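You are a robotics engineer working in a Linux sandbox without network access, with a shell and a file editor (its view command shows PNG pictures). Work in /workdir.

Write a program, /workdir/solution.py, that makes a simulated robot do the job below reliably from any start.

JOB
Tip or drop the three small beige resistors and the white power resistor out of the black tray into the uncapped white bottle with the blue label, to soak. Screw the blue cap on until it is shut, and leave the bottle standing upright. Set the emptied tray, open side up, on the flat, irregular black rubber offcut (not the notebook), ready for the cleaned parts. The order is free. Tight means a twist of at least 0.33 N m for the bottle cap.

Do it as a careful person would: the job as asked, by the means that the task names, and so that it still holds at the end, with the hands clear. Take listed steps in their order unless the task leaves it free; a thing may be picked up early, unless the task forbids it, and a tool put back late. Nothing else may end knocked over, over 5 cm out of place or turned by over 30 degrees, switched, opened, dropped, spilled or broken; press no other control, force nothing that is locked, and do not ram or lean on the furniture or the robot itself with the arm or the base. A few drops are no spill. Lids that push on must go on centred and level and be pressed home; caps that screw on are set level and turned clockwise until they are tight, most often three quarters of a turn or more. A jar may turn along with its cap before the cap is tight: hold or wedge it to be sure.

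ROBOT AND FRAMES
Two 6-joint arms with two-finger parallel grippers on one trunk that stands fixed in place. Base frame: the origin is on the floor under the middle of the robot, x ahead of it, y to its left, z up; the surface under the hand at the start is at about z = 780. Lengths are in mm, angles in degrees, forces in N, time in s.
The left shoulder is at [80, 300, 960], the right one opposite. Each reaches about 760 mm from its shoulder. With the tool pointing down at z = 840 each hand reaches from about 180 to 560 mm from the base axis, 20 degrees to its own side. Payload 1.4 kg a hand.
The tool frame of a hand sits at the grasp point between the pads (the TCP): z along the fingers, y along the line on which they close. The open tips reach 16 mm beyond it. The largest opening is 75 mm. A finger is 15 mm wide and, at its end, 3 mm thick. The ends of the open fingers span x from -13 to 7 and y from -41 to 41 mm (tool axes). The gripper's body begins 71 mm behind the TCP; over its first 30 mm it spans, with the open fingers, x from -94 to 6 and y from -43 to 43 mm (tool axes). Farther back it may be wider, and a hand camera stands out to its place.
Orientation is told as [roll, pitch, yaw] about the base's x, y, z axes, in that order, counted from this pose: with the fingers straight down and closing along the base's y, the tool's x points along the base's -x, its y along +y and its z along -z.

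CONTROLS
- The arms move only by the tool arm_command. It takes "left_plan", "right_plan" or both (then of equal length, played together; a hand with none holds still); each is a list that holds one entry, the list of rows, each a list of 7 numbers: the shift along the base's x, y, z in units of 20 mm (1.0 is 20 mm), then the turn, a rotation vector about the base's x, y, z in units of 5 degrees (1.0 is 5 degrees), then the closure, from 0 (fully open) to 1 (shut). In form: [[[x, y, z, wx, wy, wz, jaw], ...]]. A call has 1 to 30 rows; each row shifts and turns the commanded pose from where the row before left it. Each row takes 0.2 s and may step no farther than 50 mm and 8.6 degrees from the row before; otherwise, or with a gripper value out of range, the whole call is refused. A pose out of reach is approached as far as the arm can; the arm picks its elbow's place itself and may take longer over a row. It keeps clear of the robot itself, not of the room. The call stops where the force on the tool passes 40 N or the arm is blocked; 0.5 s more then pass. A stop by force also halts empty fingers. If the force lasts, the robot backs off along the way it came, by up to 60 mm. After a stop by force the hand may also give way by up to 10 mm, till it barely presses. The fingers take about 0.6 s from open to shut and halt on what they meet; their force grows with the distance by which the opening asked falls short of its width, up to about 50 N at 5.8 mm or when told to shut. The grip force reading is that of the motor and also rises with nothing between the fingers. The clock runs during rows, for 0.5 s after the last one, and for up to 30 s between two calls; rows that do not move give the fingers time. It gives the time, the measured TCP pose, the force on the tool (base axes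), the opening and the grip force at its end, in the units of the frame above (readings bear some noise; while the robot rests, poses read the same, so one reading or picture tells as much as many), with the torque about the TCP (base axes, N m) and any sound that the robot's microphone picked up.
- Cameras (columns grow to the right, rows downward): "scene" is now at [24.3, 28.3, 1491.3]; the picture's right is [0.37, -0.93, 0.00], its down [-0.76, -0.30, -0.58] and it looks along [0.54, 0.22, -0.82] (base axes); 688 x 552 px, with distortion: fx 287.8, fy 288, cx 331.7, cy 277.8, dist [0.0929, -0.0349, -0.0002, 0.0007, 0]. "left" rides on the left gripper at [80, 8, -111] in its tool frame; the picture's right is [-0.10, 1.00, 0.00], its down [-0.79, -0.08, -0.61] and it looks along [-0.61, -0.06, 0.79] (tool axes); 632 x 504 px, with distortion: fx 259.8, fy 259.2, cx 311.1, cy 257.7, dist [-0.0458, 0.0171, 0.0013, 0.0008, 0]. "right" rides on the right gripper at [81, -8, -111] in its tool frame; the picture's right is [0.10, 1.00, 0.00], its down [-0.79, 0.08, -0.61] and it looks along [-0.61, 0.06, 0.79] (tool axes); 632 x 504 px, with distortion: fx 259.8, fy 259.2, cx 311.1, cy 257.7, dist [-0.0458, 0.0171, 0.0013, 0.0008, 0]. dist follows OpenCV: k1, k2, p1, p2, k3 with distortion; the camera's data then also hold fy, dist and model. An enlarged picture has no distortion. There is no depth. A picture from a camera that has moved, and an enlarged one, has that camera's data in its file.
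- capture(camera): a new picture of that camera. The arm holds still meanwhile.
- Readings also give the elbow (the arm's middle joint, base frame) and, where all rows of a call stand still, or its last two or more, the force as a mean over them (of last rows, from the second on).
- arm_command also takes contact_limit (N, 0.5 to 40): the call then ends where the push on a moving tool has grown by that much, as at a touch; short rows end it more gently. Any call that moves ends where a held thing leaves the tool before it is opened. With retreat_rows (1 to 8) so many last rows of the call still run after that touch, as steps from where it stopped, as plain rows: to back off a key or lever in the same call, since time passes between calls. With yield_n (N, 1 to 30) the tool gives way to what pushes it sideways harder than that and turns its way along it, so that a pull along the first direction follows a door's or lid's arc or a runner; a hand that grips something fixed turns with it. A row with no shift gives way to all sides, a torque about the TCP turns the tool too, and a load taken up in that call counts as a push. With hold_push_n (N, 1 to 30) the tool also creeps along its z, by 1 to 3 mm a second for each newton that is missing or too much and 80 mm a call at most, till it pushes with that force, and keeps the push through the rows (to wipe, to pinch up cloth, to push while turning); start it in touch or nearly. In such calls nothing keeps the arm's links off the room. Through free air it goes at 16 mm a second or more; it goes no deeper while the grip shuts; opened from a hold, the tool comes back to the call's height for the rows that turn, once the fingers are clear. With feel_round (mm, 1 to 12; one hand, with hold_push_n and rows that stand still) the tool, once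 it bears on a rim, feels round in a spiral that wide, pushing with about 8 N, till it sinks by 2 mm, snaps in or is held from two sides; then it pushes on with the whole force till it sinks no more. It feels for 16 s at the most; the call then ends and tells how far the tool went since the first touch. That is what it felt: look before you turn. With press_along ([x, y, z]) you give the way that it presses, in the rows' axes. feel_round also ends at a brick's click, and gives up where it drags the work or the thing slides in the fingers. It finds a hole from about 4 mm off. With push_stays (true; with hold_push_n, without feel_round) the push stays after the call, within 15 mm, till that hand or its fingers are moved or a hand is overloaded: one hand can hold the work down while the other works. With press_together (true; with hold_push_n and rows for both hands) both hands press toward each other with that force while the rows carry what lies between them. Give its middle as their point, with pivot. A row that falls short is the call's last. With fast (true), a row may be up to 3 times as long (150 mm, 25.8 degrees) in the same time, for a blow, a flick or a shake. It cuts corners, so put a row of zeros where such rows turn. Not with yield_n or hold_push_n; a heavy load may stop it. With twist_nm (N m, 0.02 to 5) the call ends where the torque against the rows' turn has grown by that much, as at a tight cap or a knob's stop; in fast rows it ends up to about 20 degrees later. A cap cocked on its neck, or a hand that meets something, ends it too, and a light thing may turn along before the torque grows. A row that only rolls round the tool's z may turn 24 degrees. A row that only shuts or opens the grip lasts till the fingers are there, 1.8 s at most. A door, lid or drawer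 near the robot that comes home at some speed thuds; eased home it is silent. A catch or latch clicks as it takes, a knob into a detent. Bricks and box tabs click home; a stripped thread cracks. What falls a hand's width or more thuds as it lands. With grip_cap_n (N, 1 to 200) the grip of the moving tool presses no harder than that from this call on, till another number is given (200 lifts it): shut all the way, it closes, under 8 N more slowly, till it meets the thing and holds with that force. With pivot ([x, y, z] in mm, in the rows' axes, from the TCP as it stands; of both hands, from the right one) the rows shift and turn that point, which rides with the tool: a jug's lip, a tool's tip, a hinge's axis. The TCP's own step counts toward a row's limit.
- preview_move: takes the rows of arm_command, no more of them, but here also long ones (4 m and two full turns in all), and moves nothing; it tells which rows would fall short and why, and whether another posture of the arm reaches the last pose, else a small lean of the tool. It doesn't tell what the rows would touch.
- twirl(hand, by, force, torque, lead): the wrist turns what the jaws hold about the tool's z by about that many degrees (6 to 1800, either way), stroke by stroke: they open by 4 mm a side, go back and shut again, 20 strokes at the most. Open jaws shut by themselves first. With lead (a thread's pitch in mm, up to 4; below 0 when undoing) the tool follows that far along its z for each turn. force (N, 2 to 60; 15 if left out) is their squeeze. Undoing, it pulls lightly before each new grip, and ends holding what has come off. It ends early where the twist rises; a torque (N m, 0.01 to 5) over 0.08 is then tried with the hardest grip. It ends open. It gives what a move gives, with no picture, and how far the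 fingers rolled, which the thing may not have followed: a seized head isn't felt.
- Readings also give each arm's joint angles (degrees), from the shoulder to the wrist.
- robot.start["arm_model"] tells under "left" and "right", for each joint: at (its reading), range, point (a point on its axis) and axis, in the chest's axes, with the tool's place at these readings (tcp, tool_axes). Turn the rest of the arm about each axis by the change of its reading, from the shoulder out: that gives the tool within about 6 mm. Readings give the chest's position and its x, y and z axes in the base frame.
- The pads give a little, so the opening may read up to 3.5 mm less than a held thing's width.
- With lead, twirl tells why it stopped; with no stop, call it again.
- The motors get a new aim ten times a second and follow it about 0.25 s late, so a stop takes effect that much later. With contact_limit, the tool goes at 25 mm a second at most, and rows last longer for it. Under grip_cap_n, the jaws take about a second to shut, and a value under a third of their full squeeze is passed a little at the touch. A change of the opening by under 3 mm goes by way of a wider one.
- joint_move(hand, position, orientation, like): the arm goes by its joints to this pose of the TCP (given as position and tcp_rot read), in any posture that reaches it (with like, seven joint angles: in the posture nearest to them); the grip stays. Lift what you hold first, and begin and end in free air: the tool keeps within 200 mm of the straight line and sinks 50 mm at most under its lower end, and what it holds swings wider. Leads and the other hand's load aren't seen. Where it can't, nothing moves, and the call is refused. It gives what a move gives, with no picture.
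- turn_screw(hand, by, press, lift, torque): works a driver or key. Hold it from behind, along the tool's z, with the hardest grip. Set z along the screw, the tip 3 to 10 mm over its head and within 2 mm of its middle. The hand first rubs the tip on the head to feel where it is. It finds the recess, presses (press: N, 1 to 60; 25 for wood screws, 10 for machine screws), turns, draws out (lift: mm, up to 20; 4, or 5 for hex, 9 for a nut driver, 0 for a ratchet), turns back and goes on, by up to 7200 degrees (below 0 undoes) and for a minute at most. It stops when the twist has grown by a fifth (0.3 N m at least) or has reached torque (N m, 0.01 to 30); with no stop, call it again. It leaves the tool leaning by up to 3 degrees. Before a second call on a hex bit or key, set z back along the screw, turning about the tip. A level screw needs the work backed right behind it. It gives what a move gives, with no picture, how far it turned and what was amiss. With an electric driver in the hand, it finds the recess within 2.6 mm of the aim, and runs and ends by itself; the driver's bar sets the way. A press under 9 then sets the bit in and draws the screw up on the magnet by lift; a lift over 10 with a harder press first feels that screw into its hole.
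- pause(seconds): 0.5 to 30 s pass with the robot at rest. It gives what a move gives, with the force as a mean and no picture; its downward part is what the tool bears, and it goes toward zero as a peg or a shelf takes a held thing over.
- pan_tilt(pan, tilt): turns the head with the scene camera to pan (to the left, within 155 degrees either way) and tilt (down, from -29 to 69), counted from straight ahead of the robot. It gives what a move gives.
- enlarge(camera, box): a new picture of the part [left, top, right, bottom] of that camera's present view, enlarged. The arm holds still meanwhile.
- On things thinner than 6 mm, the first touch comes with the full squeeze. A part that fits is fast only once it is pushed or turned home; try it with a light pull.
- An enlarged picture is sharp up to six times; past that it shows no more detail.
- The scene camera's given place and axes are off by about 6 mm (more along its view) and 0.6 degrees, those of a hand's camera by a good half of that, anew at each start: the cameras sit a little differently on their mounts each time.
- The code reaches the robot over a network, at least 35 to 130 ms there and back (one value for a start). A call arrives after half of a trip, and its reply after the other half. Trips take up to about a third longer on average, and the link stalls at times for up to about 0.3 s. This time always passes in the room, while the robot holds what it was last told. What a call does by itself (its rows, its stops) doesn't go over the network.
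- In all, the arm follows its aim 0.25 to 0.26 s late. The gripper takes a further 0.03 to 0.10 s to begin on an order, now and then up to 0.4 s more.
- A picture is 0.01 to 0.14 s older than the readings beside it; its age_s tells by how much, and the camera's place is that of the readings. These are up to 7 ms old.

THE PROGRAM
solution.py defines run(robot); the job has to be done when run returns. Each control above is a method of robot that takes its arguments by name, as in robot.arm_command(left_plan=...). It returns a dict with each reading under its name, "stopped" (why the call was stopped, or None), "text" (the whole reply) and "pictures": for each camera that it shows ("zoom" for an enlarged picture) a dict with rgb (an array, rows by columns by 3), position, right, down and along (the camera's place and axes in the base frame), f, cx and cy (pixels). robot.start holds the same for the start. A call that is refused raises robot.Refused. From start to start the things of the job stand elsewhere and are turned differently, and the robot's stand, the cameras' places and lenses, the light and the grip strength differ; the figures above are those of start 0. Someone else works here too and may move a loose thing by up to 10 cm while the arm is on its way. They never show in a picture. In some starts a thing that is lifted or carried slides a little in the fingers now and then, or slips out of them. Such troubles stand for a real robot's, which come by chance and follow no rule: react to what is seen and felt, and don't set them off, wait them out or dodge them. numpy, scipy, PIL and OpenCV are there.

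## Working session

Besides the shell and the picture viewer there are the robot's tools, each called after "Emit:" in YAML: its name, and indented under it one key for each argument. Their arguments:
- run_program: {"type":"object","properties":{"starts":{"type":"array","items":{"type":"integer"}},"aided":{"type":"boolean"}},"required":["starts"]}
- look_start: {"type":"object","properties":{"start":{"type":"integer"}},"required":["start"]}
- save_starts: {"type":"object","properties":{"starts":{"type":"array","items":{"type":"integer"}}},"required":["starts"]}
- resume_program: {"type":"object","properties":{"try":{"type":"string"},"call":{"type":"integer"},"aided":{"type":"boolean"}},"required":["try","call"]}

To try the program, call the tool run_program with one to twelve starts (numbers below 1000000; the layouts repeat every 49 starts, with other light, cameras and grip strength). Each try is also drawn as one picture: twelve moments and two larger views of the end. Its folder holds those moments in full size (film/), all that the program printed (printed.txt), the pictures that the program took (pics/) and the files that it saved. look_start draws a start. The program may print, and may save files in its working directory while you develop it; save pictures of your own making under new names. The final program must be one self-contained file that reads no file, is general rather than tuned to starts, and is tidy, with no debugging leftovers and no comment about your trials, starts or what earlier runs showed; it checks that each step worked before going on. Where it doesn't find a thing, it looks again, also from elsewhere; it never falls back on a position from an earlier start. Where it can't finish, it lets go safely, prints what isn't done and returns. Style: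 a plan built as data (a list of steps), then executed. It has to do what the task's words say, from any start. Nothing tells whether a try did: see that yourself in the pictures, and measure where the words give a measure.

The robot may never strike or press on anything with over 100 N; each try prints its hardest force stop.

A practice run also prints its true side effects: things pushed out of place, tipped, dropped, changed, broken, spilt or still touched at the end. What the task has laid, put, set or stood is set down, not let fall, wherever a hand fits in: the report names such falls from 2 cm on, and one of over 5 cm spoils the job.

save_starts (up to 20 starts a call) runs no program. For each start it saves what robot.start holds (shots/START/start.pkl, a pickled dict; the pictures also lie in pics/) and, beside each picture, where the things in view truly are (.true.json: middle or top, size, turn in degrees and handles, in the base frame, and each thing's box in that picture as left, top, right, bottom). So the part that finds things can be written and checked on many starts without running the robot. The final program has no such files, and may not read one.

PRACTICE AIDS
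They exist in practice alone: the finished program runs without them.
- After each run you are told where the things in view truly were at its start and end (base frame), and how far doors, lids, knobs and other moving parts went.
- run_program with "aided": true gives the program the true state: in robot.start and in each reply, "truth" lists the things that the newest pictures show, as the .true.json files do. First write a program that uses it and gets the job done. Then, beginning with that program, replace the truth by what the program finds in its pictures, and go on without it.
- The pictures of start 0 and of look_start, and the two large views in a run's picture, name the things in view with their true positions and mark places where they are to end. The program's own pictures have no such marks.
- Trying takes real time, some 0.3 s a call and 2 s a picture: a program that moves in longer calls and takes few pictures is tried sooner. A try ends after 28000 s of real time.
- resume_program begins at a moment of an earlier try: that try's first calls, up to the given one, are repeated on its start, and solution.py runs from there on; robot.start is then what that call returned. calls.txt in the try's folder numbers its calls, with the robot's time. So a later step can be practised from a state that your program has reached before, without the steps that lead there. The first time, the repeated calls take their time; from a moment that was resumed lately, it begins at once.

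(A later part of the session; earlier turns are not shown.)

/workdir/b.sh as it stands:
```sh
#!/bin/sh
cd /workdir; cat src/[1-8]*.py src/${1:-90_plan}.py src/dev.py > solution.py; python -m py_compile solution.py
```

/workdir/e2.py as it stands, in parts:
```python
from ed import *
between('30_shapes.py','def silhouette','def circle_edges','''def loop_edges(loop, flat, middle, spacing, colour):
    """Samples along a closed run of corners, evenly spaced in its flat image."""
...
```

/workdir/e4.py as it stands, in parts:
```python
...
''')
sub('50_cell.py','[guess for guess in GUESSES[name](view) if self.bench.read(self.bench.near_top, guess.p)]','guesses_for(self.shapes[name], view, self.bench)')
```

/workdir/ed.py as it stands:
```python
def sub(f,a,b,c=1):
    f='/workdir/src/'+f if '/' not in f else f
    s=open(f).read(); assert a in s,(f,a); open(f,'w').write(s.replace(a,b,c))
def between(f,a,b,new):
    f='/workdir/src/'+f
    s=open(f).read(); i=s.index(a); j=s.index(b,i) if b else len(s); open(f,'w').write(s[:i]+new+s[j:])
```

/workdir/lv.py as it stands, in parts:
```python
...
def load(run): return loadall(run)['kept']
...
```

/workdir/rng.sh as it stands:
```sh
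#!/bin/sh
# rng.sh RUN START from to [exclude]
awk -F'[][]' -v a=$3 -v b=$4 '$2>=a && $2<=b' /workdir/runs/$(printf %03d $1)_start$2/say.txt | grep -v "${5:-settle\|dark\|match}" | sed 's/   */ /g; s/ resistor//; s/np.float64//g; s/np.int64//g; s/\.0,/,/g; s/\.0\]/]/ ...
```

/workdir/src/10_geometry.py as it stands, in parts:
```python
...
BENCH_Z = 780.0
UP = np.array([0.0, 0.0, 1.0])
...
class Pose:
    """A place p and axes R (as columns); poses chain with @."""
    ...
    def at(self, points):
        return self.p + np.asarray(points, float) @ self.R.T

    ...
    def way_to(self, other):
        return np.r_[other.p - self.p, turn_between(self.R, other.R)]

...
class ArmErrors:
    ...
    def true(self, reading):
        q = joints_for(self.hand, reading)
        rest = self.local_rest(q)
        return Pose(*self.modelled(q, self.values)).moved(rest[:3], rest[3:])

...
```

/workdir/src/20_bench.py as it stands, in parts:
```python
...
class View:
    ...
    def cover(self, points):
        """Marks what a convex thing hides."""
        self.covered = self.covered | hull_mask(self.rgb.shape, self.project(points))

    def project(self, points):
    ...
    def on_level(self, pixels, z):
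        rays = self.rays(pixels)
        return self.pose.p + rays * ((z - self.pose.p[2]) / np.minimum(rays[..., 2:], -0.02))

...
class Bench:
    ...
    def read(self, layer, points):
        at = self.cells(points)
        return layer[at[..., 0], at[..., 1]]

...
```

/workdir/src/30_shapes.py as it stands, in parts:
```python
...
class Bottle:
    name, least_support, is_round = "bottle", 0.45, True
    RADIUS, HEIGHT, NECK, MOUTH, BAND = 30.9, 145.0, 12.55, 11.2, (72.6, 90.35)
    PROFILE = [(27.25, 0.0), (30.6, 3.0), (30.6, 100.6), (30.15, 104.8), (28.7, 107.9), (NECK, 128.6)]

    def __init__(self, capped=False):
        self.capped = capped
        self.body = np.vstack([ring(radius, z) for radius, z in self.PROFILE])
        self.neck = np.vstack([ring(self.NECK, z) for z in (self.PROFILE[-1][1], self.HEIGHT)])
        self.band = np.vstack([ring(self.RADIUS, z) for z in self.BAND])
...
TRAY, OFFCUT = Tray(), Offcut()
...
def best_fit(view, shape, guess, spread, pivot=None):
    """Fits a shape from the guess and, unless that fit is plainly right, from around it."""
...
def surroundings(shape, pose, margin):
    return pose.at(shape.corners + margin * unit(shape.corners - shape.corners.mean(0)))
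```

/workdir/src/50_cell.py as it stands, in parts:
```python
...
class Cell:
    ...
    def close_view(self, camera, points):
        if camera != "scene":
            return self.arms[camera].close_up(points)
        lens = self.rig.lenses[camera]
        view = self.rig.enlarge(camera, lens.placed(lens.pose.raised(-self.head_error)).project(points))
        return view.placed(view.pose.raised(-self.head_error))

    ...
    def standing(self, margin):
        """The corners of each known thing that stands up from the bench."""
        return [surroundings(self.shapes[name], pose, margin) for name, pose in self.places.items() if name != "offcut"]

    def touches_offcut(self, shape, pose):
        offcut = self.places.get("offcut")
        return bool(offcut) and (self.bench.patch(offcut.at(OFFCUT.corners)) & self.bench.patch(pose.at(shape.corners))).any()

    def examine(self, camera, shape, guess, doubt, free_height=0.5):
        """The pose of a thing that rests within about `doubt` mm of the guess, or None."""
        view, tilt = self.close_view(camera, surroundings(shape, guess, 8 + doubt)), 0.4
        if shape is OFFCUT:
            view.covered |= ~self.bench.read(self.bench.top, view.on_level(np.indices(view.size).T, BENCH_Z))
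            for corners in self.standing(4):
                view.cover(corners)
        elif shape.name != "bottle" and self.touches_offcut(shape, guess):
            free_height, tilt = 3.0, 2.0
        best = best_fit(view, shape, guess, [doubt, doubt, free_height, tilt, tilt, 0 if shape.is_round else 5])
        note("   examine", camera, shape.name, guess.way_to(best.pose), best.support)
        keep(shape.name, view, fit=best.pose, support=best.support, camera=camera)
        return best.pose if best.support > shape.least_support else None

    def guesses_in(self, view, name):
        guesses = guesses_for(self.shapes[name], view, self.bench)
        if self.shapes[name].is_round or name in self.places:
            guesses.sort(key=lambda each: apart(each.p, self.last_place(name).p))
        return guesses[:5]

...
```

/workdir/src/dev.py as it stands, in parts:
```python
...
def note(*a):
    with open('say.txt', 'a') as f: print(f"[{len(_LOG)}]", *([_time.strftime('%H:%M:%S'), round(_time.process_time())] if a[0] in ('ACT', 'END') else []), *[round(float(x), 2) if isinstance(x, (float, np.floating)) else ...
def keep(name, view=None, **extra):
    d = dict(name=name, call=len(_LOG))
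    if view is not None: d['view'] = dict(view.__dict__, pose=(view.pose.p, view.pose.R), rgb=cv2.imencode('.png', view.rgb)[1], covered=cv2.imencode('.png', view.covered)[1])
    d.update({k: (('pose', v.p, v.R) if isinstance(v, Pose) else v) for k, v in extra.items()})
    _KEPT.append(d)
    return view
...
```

```bash
cd /workdir && python - <<'E'
import json,glob,numpy as np
for t in json.load(open(glob.glob('/workdir/shots/0/pics/*scene*.true.json')[0]))['things']:
    if t['name'] in('alcohol bottle','screw tray'): print(t)
for kind in ('small','power','cap'):
    A=[]
    for f in glob.glob('runs/01[89]_*/say.txt'):
        prev=''
        for x in open(f):
            if 'COMPARE '+kind in x and '   off' in prev: A.append(np.array(x.split('true-seen [')[1].split(']')[0].split(),float))
            prev=x
    A=np.array(A); print(kind,len(A),np.median(A,0),(1.48*np.median(abs(A-np.median(A,0)),0)).round(2))
E
```

```text
{'name': 'alcohol bottle', 'centre': [513.0, 228.0, 852.0], 'size': [62.0, 62.0, 145.0], 'yaw': -81.0, 'tilt': 0, 'foot_top_z': [780.0, 925.0], 'box': [317, 237, 340, 280]}
{'name': 'screw tray', 'centre': [516.0, -112.0, 788.0], 'size': [82.0, 150.0, 16.0], 'yaw': 69.0, 'tilt': 0, 'foot_top_z': [780.0, 796.0], 'box': [415, 281, 470, 335]}
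small 195 [-0.3 -0.2 -0.2] [0.89 0.44 0.44]
power 76 [-0.2 -0.1  0. ] [0.89 0.52 0.59]
cap 35 [ 1.5 -0.2 -0.3] [0.44 0.3  0.3 ]
```

```bash
cd /workdir && python - <<'E'
from ed import *
between('50_cell.py','    def examine(','    def guesses_in','''    def examine(self, camera, shape, guess, doubt, free_height=0.5):
        """The pose of a thing that rests within about `doubt` mm of the guess, or None."""
        view, tilt = self.close_view(camera, surroundings(shape, guess, 8 + doubt)), 0.4
        if shape is OFFCUT:
            view.covered |= ~self.bench.read(self.bench.top, view.on_level(np.indices(view.size).T, BENCH_Z))
            for corners in self.standing(4):
                view.cover(corners)
        elif shape.name == "bottle":
            free_height = 10.0 if camera == "scene" else 1.5
        elif self.touches_offcut(shape, guess):
            free_height, tilt = 3.0, 2.0
        pose, support = best_fit(view, shape, guess, [doubt, doubt, free_height, tilt, tilt, 0 if shape.is_round else 5])
        note("   examine", camera, shape.name, guess.way_to(pose), support)
        keep(shape.name, view, fit=pose, support=support, camera=camera)
        if shape.name == "bottle" and camera == "scene":
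            pose = Pose(view.on_level(view.project(pose.at(100 * UP)), BENCH_Z + 100) - 100 * UP)
        return pose if support > shape.least_support else None

''')
sub('30_shapes.py','"bottle", 0.45, True','"bottle", 0.5, True')
E
./rng.sh 19 3 205 216 "match\|fix"; ./rng.sh 19 30 300 310 "match\|fix"; ./rng.sh 19 24 182 282 "match\|fix\|settle\| go \|route\|COMP\|gauge\|examine\|found\|dark" | head -50
```

```text
[207] examine right small [-0.3 -0. 0.2 0.1 0.2 0. ] 0.98
[208] go [-0.6 0.1 -1.4 -0.2 0.5 0. ]
[208] settle [-0.6 0.1 -1.4 -0.2 0.5 0. ]
[211] examine right small [-0.1 0.1 0.2 0.1 0.2 -0. ] 1.0
[211] settle [-0.7 0.1 -0.9 -0.1 0.6 -0. ]
[212] go [-1.1 0.1 -4.4 -0. 0.4 -0.2]
[212] AGAIN [-1.1 0.1 -5.4 -0. 0.4 -0.2]
[213] go [-1.2 0.1 -1.8 -0.1 0. -0. ]
[213] settle [-1.2 0.1 -1.8 -0.1 0. -0. ]
[214] settle [ 0.9 0.5 0.2 0.1 -0.4 0. ]
[302] examine right small [-0.2 0.3 0.2 -0.2 0.1 0. ] 1.0
[302] settle [-0.4 1.3 1.1 -0.1 0.1 -0. ]
[303] settle [ 1.8 0.9 3.1 -0.3 -0.5 -0. ]
[304] settle [-1.4 -0. 4.1 -0.5 0.2 -0.1]
[305] settle [ 0.1 -0.1 0.6 -0.5 0.2 0.4]
[306] go [-4. -0.1 -6.4 -0.3 1. 0.2]
[306] AGAIN [-4. -0.1 -7.4 -0.3 1. 0.2]
[307] go [-0.5 1. 4.2 0.1 -0.2 0.1]
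[307] settle [-0.5 1. 4.2 0.1 -0.2 0.1]
[308] settle [-0.7 -0. -1.3 -0. -0.3 -0.1]
[182] PICK right 14.0 <[-2. 3.1 13.8] x[-1, 0, 0] z[0, -0.24, -0.97]>
[202] gripped power 9.1 36.7 [-1.3 -0.6 0.1 -0.1 0.7 0.3]
[204] in hand 9.1 [-1.2 -0.2 11.7] [ 1.3 -0.2 -2. 0.2 1.4 0. ] 0.97
[214] in hand 9.1 [-1.4 -0.1 12.3] [-0.2 0.1 0.6 -0.1 -0.1 0. ] 0.98
[214] off [ 0.3 1.8 1.5 0.1 -0. 0.1]
[217] off [-0.3 0. -0.8 0. 0. 0.1]
[220] off in [-0.3 -1.1 -3.9 -0.2 0.2 -0.1] 9.1 5.5
[224] in hand 9.1 [-2.1 0.1 13.4] [-0.7 0.2 1.1 -0.1 -1.2 -0.1] 0.95
[224] off [-0.4 -2.1 5.2 -0.9 0.6 -0. ]
[229] in hand 9.1 [-1.6 -0. 12.6] [ 0.5 -0.2 -0.8 0.1 0.8 0.1] 0.93
[229] off [ 0.6 1.3 1.1 1.4 -0.5 0.3]
[232] off [ 1.3 -1.1 -4.6 -0.5 0. -0.1]
[235] off [ 0.7 -0.4 -1.5 0.3 0. 0.2]
[238] off in [ 1.6 -1.6 -2.3 -0. -0.1 -0. ] 9.1 5.5
[245] small resistor 0.99 Fit(pose=<[594.7 -54.4 788.6] x[-0.61, 0.79, 0] z[0, 0, 1]>, support=(0.969696969696
[245] LOOSE [array([594.7, -54.4, 788.6])] 3
[245] 05:35:07 40 ACT drop thes into the bottle
[248] CARRY tray right <[ -9. -39.5 22.6] x[-0.88, 0, -0.47] z[0.47, 0, -0.88]> <[560.5 -71.8 780.1] x[0.79, 0
[263] gripped tray 1.9 55.4 [-0.5 -0. 0.4 -0.1 0.4 -0.1]
[265] TRUTH [('screw t', [576, -75, 805], -52, 0), ('cell tr', [850, -320, 788], -86, 0)]
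[266] in hand 1.9 [ 2. 39.8 24.3] [-0.9 0.3 0.7 0.3 -0.1 -0.2] 0.83
[270] in hand 1.9 [ 2. 39.9 24.3] [ 0. 0.1 0.1 0. 0. -0. ] 0.81
[270] TRUTH [('screw t', [563, -77, 803], -52, 0), ('cell tr', [850, -320, 788], -86, 0)]
[275] TRUTH [('screw t', [565, -75, 788], -52, 0), ('empty a', [500, 99, 784], -52, 0), ('cell tr', [850, -320
[280] small resistor 1.0 Fit(pose=<[586.2 -55. 788.6] x[-0.6, 0.8, 0] z[0, 0, 1]>, support=(0.9696969696969697
[280] LOOSE [array([586.2, -55. , 788.6])] 3
[280] 05:36:28 47 ACT drop thes into the bottle
[282] PICK right 14.0 <[ 5. 3.3 14.3] x[-1, 0, 0] z[0, -0.24, -0.97]>
```

```bash
cd /workdir && ./b.sh && wc -l solution.py src/*.py && tail -5 solution.py && python -c "import ast;ast.parse(open('solution.py').read())" && cat sum.sh say.sh rng.sh ed.py && ls
```

```text
  2122 solution.py
   222 src/10_geometry.py
   266 src/20_bench.py
   234 src/30_shapes.py
   125 src/35_finding.py
   275 src/40_arm.py
   245 src/50_cell.py
   229 src/55_handling.py
    50 src/58_bottle.py
   158 src/60_resistors.py
   177 src/70_cap.py
    16 src/80_tray.py
    65 src/90_plan.py
    60 src/dev.py
    39 src/x5.py
    10 src/x6.py
    13 src/x7.py
    74 src/x8.py
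    28 src/x9.py
  4408 total
        _DROP[:] = FORCE.get((_KEY[0][0], fn, count[0]), [])
        return plain(cell, *a)
    globals()[fn] = f
_KEY = []
_forcing('drop_into_bottle')
#!/bin/sh
date
for d in /workdir/runs/$(printf %03d $1)_start*; do echo "== $d"; grep "${2:-FAILED\|SAFE\|CARRY\|STANCE\|>>\|Error\|NO FIX}" $d/say.txt | sed 's/np.float64//g; s/np.int64//g; s/   */ /g' | cut -c1-${W:-170}; done
#!/bin/sh
# say.sh RUN START [pattern to start from]
f=$(ls -d /workdir/runs/$(printf %03d $1)_start$2)/say.txt
sed -n "/${3:-.}/,\$p" $f | grep -v "${X:-  go \|  settle\|  match\|  route\|  fix }" | sed 's/\.0,/,/g; s/\.0\]/]/g; s/   */ /g' | cut -c1-${W:-190}
#!/bin/sh
# rng.sh RUN START from to [exclude]
awk -F'[][]' -v a=$3 -v b=$4 '$2>=a && $2<=b' /workdir/runs/$(printf %03d $1)_start$2/say.txt | grep -v "${5:-settle\|dark\|match}" | sed 's/   */ /g; s/ resistor//; s/np.float64//g; s/np.int64//g; s/\.0,/,/g; s/\.0\]/]/g' | cut -c1-${W:-110}
def sub(f,a,b,c=1):
    f='/workdir/src/'+f if '/' not in f else f
    s=open(f).read(); assert a in s,(f,a); open(f,'w').write(s.replace(a,b,c))
def between(f,a,b,new):
    f='/workdir/src/'+f
    s=open(f).read(); i=s.index(a); j=s.index(b,i) if b else len(s); open(f,'w').write(s[:i]+new+s[j:])
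__pycache__
b.sh
capheld.pkl
e1.py
e2.py
e3.py
e4.py
ed.py
fixes.pkl
gauges.pkl
hist.py
inh.py
kin0.py
lg.py
lk.py
lq.py
lv.py
mont.py
moves.pkl
old
pics
rng.sh
runs
say.sh
shots
solution.py
src
start0
sum.sh
t1.py
t10.py
t11.py
t12.py
t13.py
t14.py
t15.py
t16.py
t17.py
t18.py
t19.py
t2.py
t20.py
t21.py
t22.py
t23.py
t24.py
t25.py
t26.py
t27.py
t28.py
t29.py
t3.py
t30.py
t31.py
t32.py
t33.py
t34.py
t4.py
t5.py
t6.py
t7.py
t8.py
t9.py
tr.py
v
```

```bash
cd /workdir && cat src/90_plan.py src/dev.py src/70_cap.py
```

```text
# ---------------------------------------------------------------- the plan

Step = namedtuple("Step", "aim act is_done tries steps_back", defaults=[0])


def survey(cell):
    if cell.bench is None:
        cell.clear_the_view()
        cell.map_bench()
    for name, arm in cell.arms.items():
        if not arm.errors.samples:
            cell.calibrate(name)
    for name in cell.shapes:
        cell.find(name)


def is_surveyed(cell):
    return cell.places.keys() == cell.shapes.keys()


PLAN = [
    Step("find the things and calibrate the hands", survey, is_surveyed, 3),
    Step("drop the resistors into the bottle", soak_next_resistor, resistors_are_soaking, 18),
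    Step("lay the cap on the bottle", lay_cap_on, cap_is_on, 5),
    Step("screw the cap tight", tighten_cap, cap_is_tight, 4, steps_back=1),
    Step("set the tray on the rubber offcut", set_tray_on_offcut, tray_is_on_offcut, 6),
    Step("leave the bottle upright where it stood", bring_bottle_back, bottle_is_back, 4),
]


def make_safe(cell):
    """Sets down what the hands hold and draws them back, the upper hand first."""
    for arm in sorted(cell.arms.values(), key=lambda each: -each.pose().p[2]):
        for _ in range(3):
            try:
                empty_hand(cell, arm)
                cell.park(arm)
                break
            except Failed as why:
                print(f"While drawing back: {why}.")
                note("SAFE", why)


def run(robot):
    """Checks and acts in turn, and goes on to the next step only once this one is seen to be done."""
    cell, tries_left, at = Cell(robot), [step.tries for step in PLAN], 0
    while at < len(PLAN) and tries_left[at] >= 0:
        step, steps_back = PLAN[at], 0
        try:
            if step.is_done(cell):
                at += 1
                continue
            if tries_left[at]:
                note("ACT", step.aim)
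                step.act(cell)
                cell.setbacks = 0
        except Failed as why:
            print(f"Trying to {step.aim}: {why}.")
            note("FAILED", why)
            make_safe(cell)
            cell.setbacks += 1
            steps_back = step.steps_back
        tries_left[at] -= 1
        at -= steps_back
    print("Done." if at == len(PLAN) else "Not done: " + "; ".join(step.aim for step in PLAN[at:]) + ".")
import pickle, time as _time
np.set_printoptions(precision=1, suppress=True, linewidth=200)
Pose.__repr__ = lambda s: f"<{s.p} x{s.R[:,0].round(2).tolist()} z{s.R[:,2].round(2).tolist()}>"
Solid.__repr__ = lambda s: s.name
_LOG = []
_KEPT = []
_DROP = []
def note(*a):
    with open('say.txt', 'a') as f: print(f"[{len(_LOG)}]", *([_time.strftime('%H:%M:%S'), round(_time.process_time())] if a[0] in ('ACT', 'END') else []), *[round(float(x), 2) if isinstance(x, (float, np.floating)) else x for x in a], file=f)
def keep(name, view=None, **extra):
    d = dict(name=name, call=len(_LOG))
    if view is not None: d['view'] = dict(view.__dict__, pose=(view.pose.p, view.pose.R), rgb=cv2.imencode('.png', view.rgb)[1], covered=cv2.imencode('.png', view.covered)[1])
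    d.update({k: (('pose', v.p, v.R) if isinstance(v, Pose) else v) for k, v in extra.items()})
    _KEPT.append(d)
    return view
def truth(*names):
    for n, kw, r in reversed(_LOG):
        if 'truth' in r: return [t for t in r['truth'] if any(k in t['name'] for k in names)]
    return []
def tnote(*names): note('   TRUTH', [(t['name'][:7], t['centre'], t['yaw'], t['tilt']) for t in truth(*names)])
class Logged:
    def __init__(s, robot): s._r = robot; s.start = robot.start; s.Refused = robot.Refused
    def __getattr__(s, name):
        def f(**kw):
            forced = name == 'arm_command' and _DROP and _DROP.pop(0)
            if forced:
                key = [k for k in kw if k.endswith('_plan')][0]; rows = kw[key][0]; n = int(forced * len(rows))
                kw[key] = [(rows[:n] + [r[:6] + [0.35] for r in (rows + [[0] * 7] * 3)[n:n + 3]])[:30]]
            r = getattr(s._r, name)(**kw)
            if forced: r = dict(s._r.arm_command(**{key: [[[0] * 6 + [1]]]}), stopped='forced drop')
            _LOG.append((name, kw, {k: v for k, v in r.items() if k != 'pictures'}))
            if name not in ('capture', 'enlarge'):
                extra = [l for l in r['text'].split('\n') if not l.startswith(('left_', 'right_', 'chest', 'head', 'time', 'left joints', 'right joints'))]
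                if extra or r['stopped']: note('  >>', name, r['stopped'], extra)
            return r
        return f
_run = run
def run(robot):
    try: _run(Logged(robot))
    except Exception:
        import traceback; note(traceback.format_exc()); print(traceback.format_exc()[-200:])
    finally: note('END'); pickle.dump(dict(log=_LOG, kept=_KEPT, truth=robot.start.get('truth')), open('log.pkl', 'wb'))
def compare(arm, bottle):
    B = truth('alcohol bottle'); sh = arm.load.shape; h = arm.pose().R[:, 1]; F = about(2, bearing(h) - 90)
    for t in truth('bottle cap' if sh is CAP else sh.name):
        if t['centre'][2] > 900 and B:
            true = np.array(t['centre']) - B[0]['centre'] - [0, 0, 72.5]; true[2] = t['centre'][2] - 925
            seen = arm.load_pose().at(UP * (7.35 if sh is CAP else 0)) - bottle.at(145 * UP)
            note('   COMPARE', sh.name, 'true', true @ F, 'true-seen', (true - seen) @ F, t['tilt'], B[0]['tilt'])
FORCE = {}
def _forcing(fn):
    plain, count = globals()[fn], [0]
    def f(cell, *a):
        count[0] += 1
        if not _KEY: _KEY.append([int(t['centre'][0]) for t in cell.rig.robot.start.get('truth') or [] if t['name'] == 'screw tray'] or [0])
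        _DROP[:] = FORCE.get((_KEY[0][0], fn, count[0]), [])
        return plain(cell, *a)
    globals()[fn] = f
_KEY = []
_forcing('drop_into_bottle')
# ---------------------------------------------------------------- the cap

CAP_SEAT = Bottle.HEIGHT - 8.8  # height of the cap's foot when it lies loose on the thread
CAP_TRAVEL = 2.8  # how far the thread draws it down
STROKE = 70
TIGHT_READING = 0.65  # N m: the 0.33 that is asked, the joints' friction and a reserve
Stance = namedtuple("Stance", "holder hold_heading turner lean first_heading")


def over_neck(arm, yaw, height, bottle, ahead=0.0):
    """The tool's pose that holds the cap level with its foot this high over the mouth."""
    pose = bottle @ Pose((Bottle.HEIGHT + height) * UP, about(2, yaw)) @ arm.load.pose.inverse()
    return pose.moved(ahead * np.cross(pose.R[:, 1], UP))


def slip_over_neck(arm, yaw, bottle):
    """Lowers the cap till it sinks past the rim; the tries differ along the camera's view, where it is least sure."""
    for ahead in (0, 0, -1, 1, 0, -2, 2, 0, -1, 1):
        target = partial(over_neck, arm, yaw, ahead=ahead)
        bottle = line_up(arm, bottle, partial(target, 4), 1.0)
        arm.go(target(CAP_SEAT - Bottle.HEIGHT, bottle), step=3, in_touch=True)
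        note('z', arm.pose().way_to(target(0, bottle))); compare(arm, bottle)
        if arm.pose().p[2] < target(-3.5, bottle).p[2]:
            bottle = arm.gauge(CAPPED_BOTTLE, bottle, 4)
            if arm.check_load() and arm.pose().p[2] < target(-3.5, bottle).p[2]:
                return bottle
        arm.go(arm.pose().raised(5), step=3)
    raise Failed("the cap does not go over the bottle's neck")


def cap_on_neck(cell, camera, bottle):
    """The cap's pose in the bottle's frame if it is seen on the neck, else None."""
    seat = bottle @ Pose(CAP_SEAT * UP)
    view = cell.close_view(camera, surroundings(CAP, seat, 12))
    fit = best_fit(view, CAP, seat, [1.5, 1.5, 3, 3, 3, 0] if camera == "scene" else [0.7, 0.7, 3, 2, 2, 0])
    note("   on neck", camera, bottle.inverse() @ fit.pose, fit.support); tnote("bottle")
    keep("cap", view, fit=fit.pose, support=fit.support)
    return bottle.inverse() @ fit.pose if fit.support > 0.52 else None


def lay_cap_on(cell):
    bottle, hold, choices = cell.places["bottle"], HOLDS[CAP], []
    askew = cap_on_neck(cell, "scene", bottle)
    cap = bottle @ askew if askew else cell.find("cap")
    bottle = bottle if askew else handy_bottle(cell)
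    for arm in cell.arms.values():
        at_neck = [(lean_of(grip), ease(arm, [bottle.raised(CAP_SEAT) @ grip], hold.opening, None)) for grip in hold.grips]
        for grip in hold.grips:
            margin = min(ease(arm, [cap @ grip], hold.opening, None if askew else bottle),
                         max(slack for lean, slack in at_neck if abs(lean - lean_of(grip)) < 1))
            choices += [(min(margin, 22) - 0.1 * lean_of(grip), arm, grip)] * bool(margin > 6)
    if not choices:
        raise Failed("no hand has room to take the cap")
    arm, grip = cell.choose(choices)
    note("CAP grip", arm.name, grip)
    take(cell, arm, Thing(CAP, cap), grip)
    arm.go(arm.pose().raised(45))
    arm.check_load()
    yaw = max(HEADINGS, key=lambda each: ease(arm, [over_neck(arm, each, -10, bottle)], hold.opening, None))
    cell.travel(arm, over_neck(arm, yaw, 35, bottle), step=25)
    bottle = slip_over_neck(arm, yaw, arm.gauge(BOTTLE, bottle, 10))
    arm.withdraw()
    cap = cap_on_neck(cell, arm.name, arm.gauge(CAPPED_BOTTLE, bottle, 6))
    if not (cap and cap.p[2] < CAP_SEAT + 3 and angle_between(cap.R[:, 2], UP) < 6):
        raise Failed("the cap does not sit level on the neck")
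    cell.cap_seated = True


def cap_is_on(cell):
    if cap_on_neck(cell, "scene", cell.find("bottle")):
        cell.shapes["bottle"] = CAPPED_BOTTLE
        cell.places.pop("cap", None)
    else:
        cell.shapes["bottle"] = BOTTLE
        cell.cap_seated = cell.cap_tight = False
    return cell.cap_seated


def body_grip(bottle, heading, back=0.0):
    return Pose(bottle.at(99 * UP) + 0.3 * back * UP - (8 + back) * toward(heading), tool(heading, 82))


def cap_grip(bottle, heading, lean):
    return pinch(bottle.at((CAP_SEAT + (CAP_HEIGHT - CAP_TRAVEL) / 2) * UP), heading, lean, 10.0)


def screwing_stance(cell, bottle):
    """Which hand holds the bottle and which turns the cap, and from where, so that they keep clear of each other."""
    best, most, headings = None, 0.0, np.arange(0, 360, 10)
    for holder, lean in product(cell.arms.values(), (25, 35, 45)):
        turner = cell.other(holder)
        grips = [cap_grip(bottle, heading, lean) for heading in headings]
        slack = np.array([turner.slack(grip, grip.raised(30)) for grip in grips])
        centres, radii = balls_at(turner.name, [joints_for(turner.name, grip) for grip in grips], HOLDS[CAP].opening)
        for heading in bearing(bottle.p - arm_base(holder.name)) + np.arange(-60, 61, 7.5):
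            hold = body_grip(bottle, heading)
            room = (gap_to_arm(centres, holder.name, hold, 2 * Bottle.RADIUS) - radii).min(1)
            margin = np.minimum(np.minimum(slack, holder.slack(hold, body_grip(bottle, heading, 80))) - 4, room + 2)
            margin = np.min([np.roll(margin, k) for k in range(STROKE // 10 + 1)], 0)
            if margin.max() > most:
                best, most = Stance(holder, heading, turner, lean, headings[margin.argmax()]), margin.max()
    note("STANCE", most, best and (best.holder.name, best.hold_heading, best.lean, best.first_heading))
    if best is None:
        raise Failed("the two hands have no room at the bottle")
    return best


def hold_bottle(cell, arm, bottle, heading):
    arm.jaws(FULL_OPENING)
    cell.travel(arm, body_grip(bottle, heading, 80))
    bottle = arm.gauge(CAPPED_BOTTLE, bottle, 14)
    for back in (35, 0):
        arm.way_out = FULL_OPENING, body_grip(bottle, heading, 80).p - body_grip(bottle, heading, back).p
        arm.go(body_grip(bottle, heading, back), step=8)
        arm.settle(body_grip(bottle, heading, back), 1.0, 1.5)
        bottle = arm.gauge(CAPPED_BOTTLE, bottle, 5)
        arm.settle(body_grip(bottle, heading, back), 1.0, 1.5)
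    arm.jaws(0, grip_cap_n=6)
    arm.jaws(0, grip_cap_n=40)
    note("held", arm.width()); tnote("bottle")
    if abs(arm.width() - 2 * Bottle.RADIUS) > 4:
        raise Failed(f"the fingers shut to {arm.width():.1f} mm instead of holding the bottle")


def turn_one_stroke(stance, bottle):
    """Turns the gripped cap clockwise, feeling the twist after each few degrees; tells whether it got tight."""
    arm = stance.turner
    for heading in stance.first_heading - np.linspace(0, STROKE, 11)[1:]:
        arm.must_play(arm.aims_for([cap_grip(bottle, heading + short, stance.lean) for short in (3.5, 0)]), in_touch=True)
        note("   T", arm.reads("torque")[2], stance.holder.reads("torque")[2])
        if arm.reads("torque")[2] > TIGHT_READING and stance.holder.reads("torque")[2] < -TIGHT_READING / 2:
            return True
    return False


def tighten_cap(cell):
    bottle = handy_bottle(cell)
    stance = screwing_stance(cell, bottle)
    arm, opening = stance.turner, HOLDS[CAP].opening

    def grip(turned=0.0):
        return cap_grip(bottle, stance.first_heading - turned, stance.lean)

    hold_bottle(cell, stance.holder, bottle, stance.hold_heading)
    arm.jaws(opening)
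    cell.travel(arm, grip().raised(30))
    bottle = arm.gauge(CAPPED_BOTTLE, bottle, 10)
    arm.way_out = opening, 30 * UP
    arm.go(grip(), step=6)
    for _ in range(16):
        bottle = arm.gauge(CAPPED_BOTTLE, bottle, 5)
        arm.settle(grip(), 1.0, 1.0)
        arm.jaws(0, grip_cap_n=200)
        if not is_holding(arm, CAP):
            raise Failed(f"the fingers shut to {arm.width():.1f} mm instead of holding the cap")
        tight = turn_one_stroke(stance, bottle)
        tnote("bottle")
        if tight:
            break
        arm.jaws(opening)
        arm.must_play(arm.aims_for([grip(STROKE * (1 - share)) for share in eased(12, 3)]))
    else:
        raise Failed("the cap turns without getting tight")
    arm.must_play([pose_at(arm.name, arm.angles() + arm.droop)], in_touch=True)
    arm.withdraw()
    cap = cap_on_neck(cell, arm.name, arm.gauge(CAPPED_BOTTLE, bottle, 8))
    cell.park(arm)
    stance.holder.withdraw()
    if cap is None or cap.p[2] > CAP_SEAT - CAP_TRAVEL / 3:
        raise Failed("the cap resists but has not come down the thread")
    cell.cap_tight = True


def cap_is_tight(cell):
    return cell.cap_tight and cap_is_on(cell)
```

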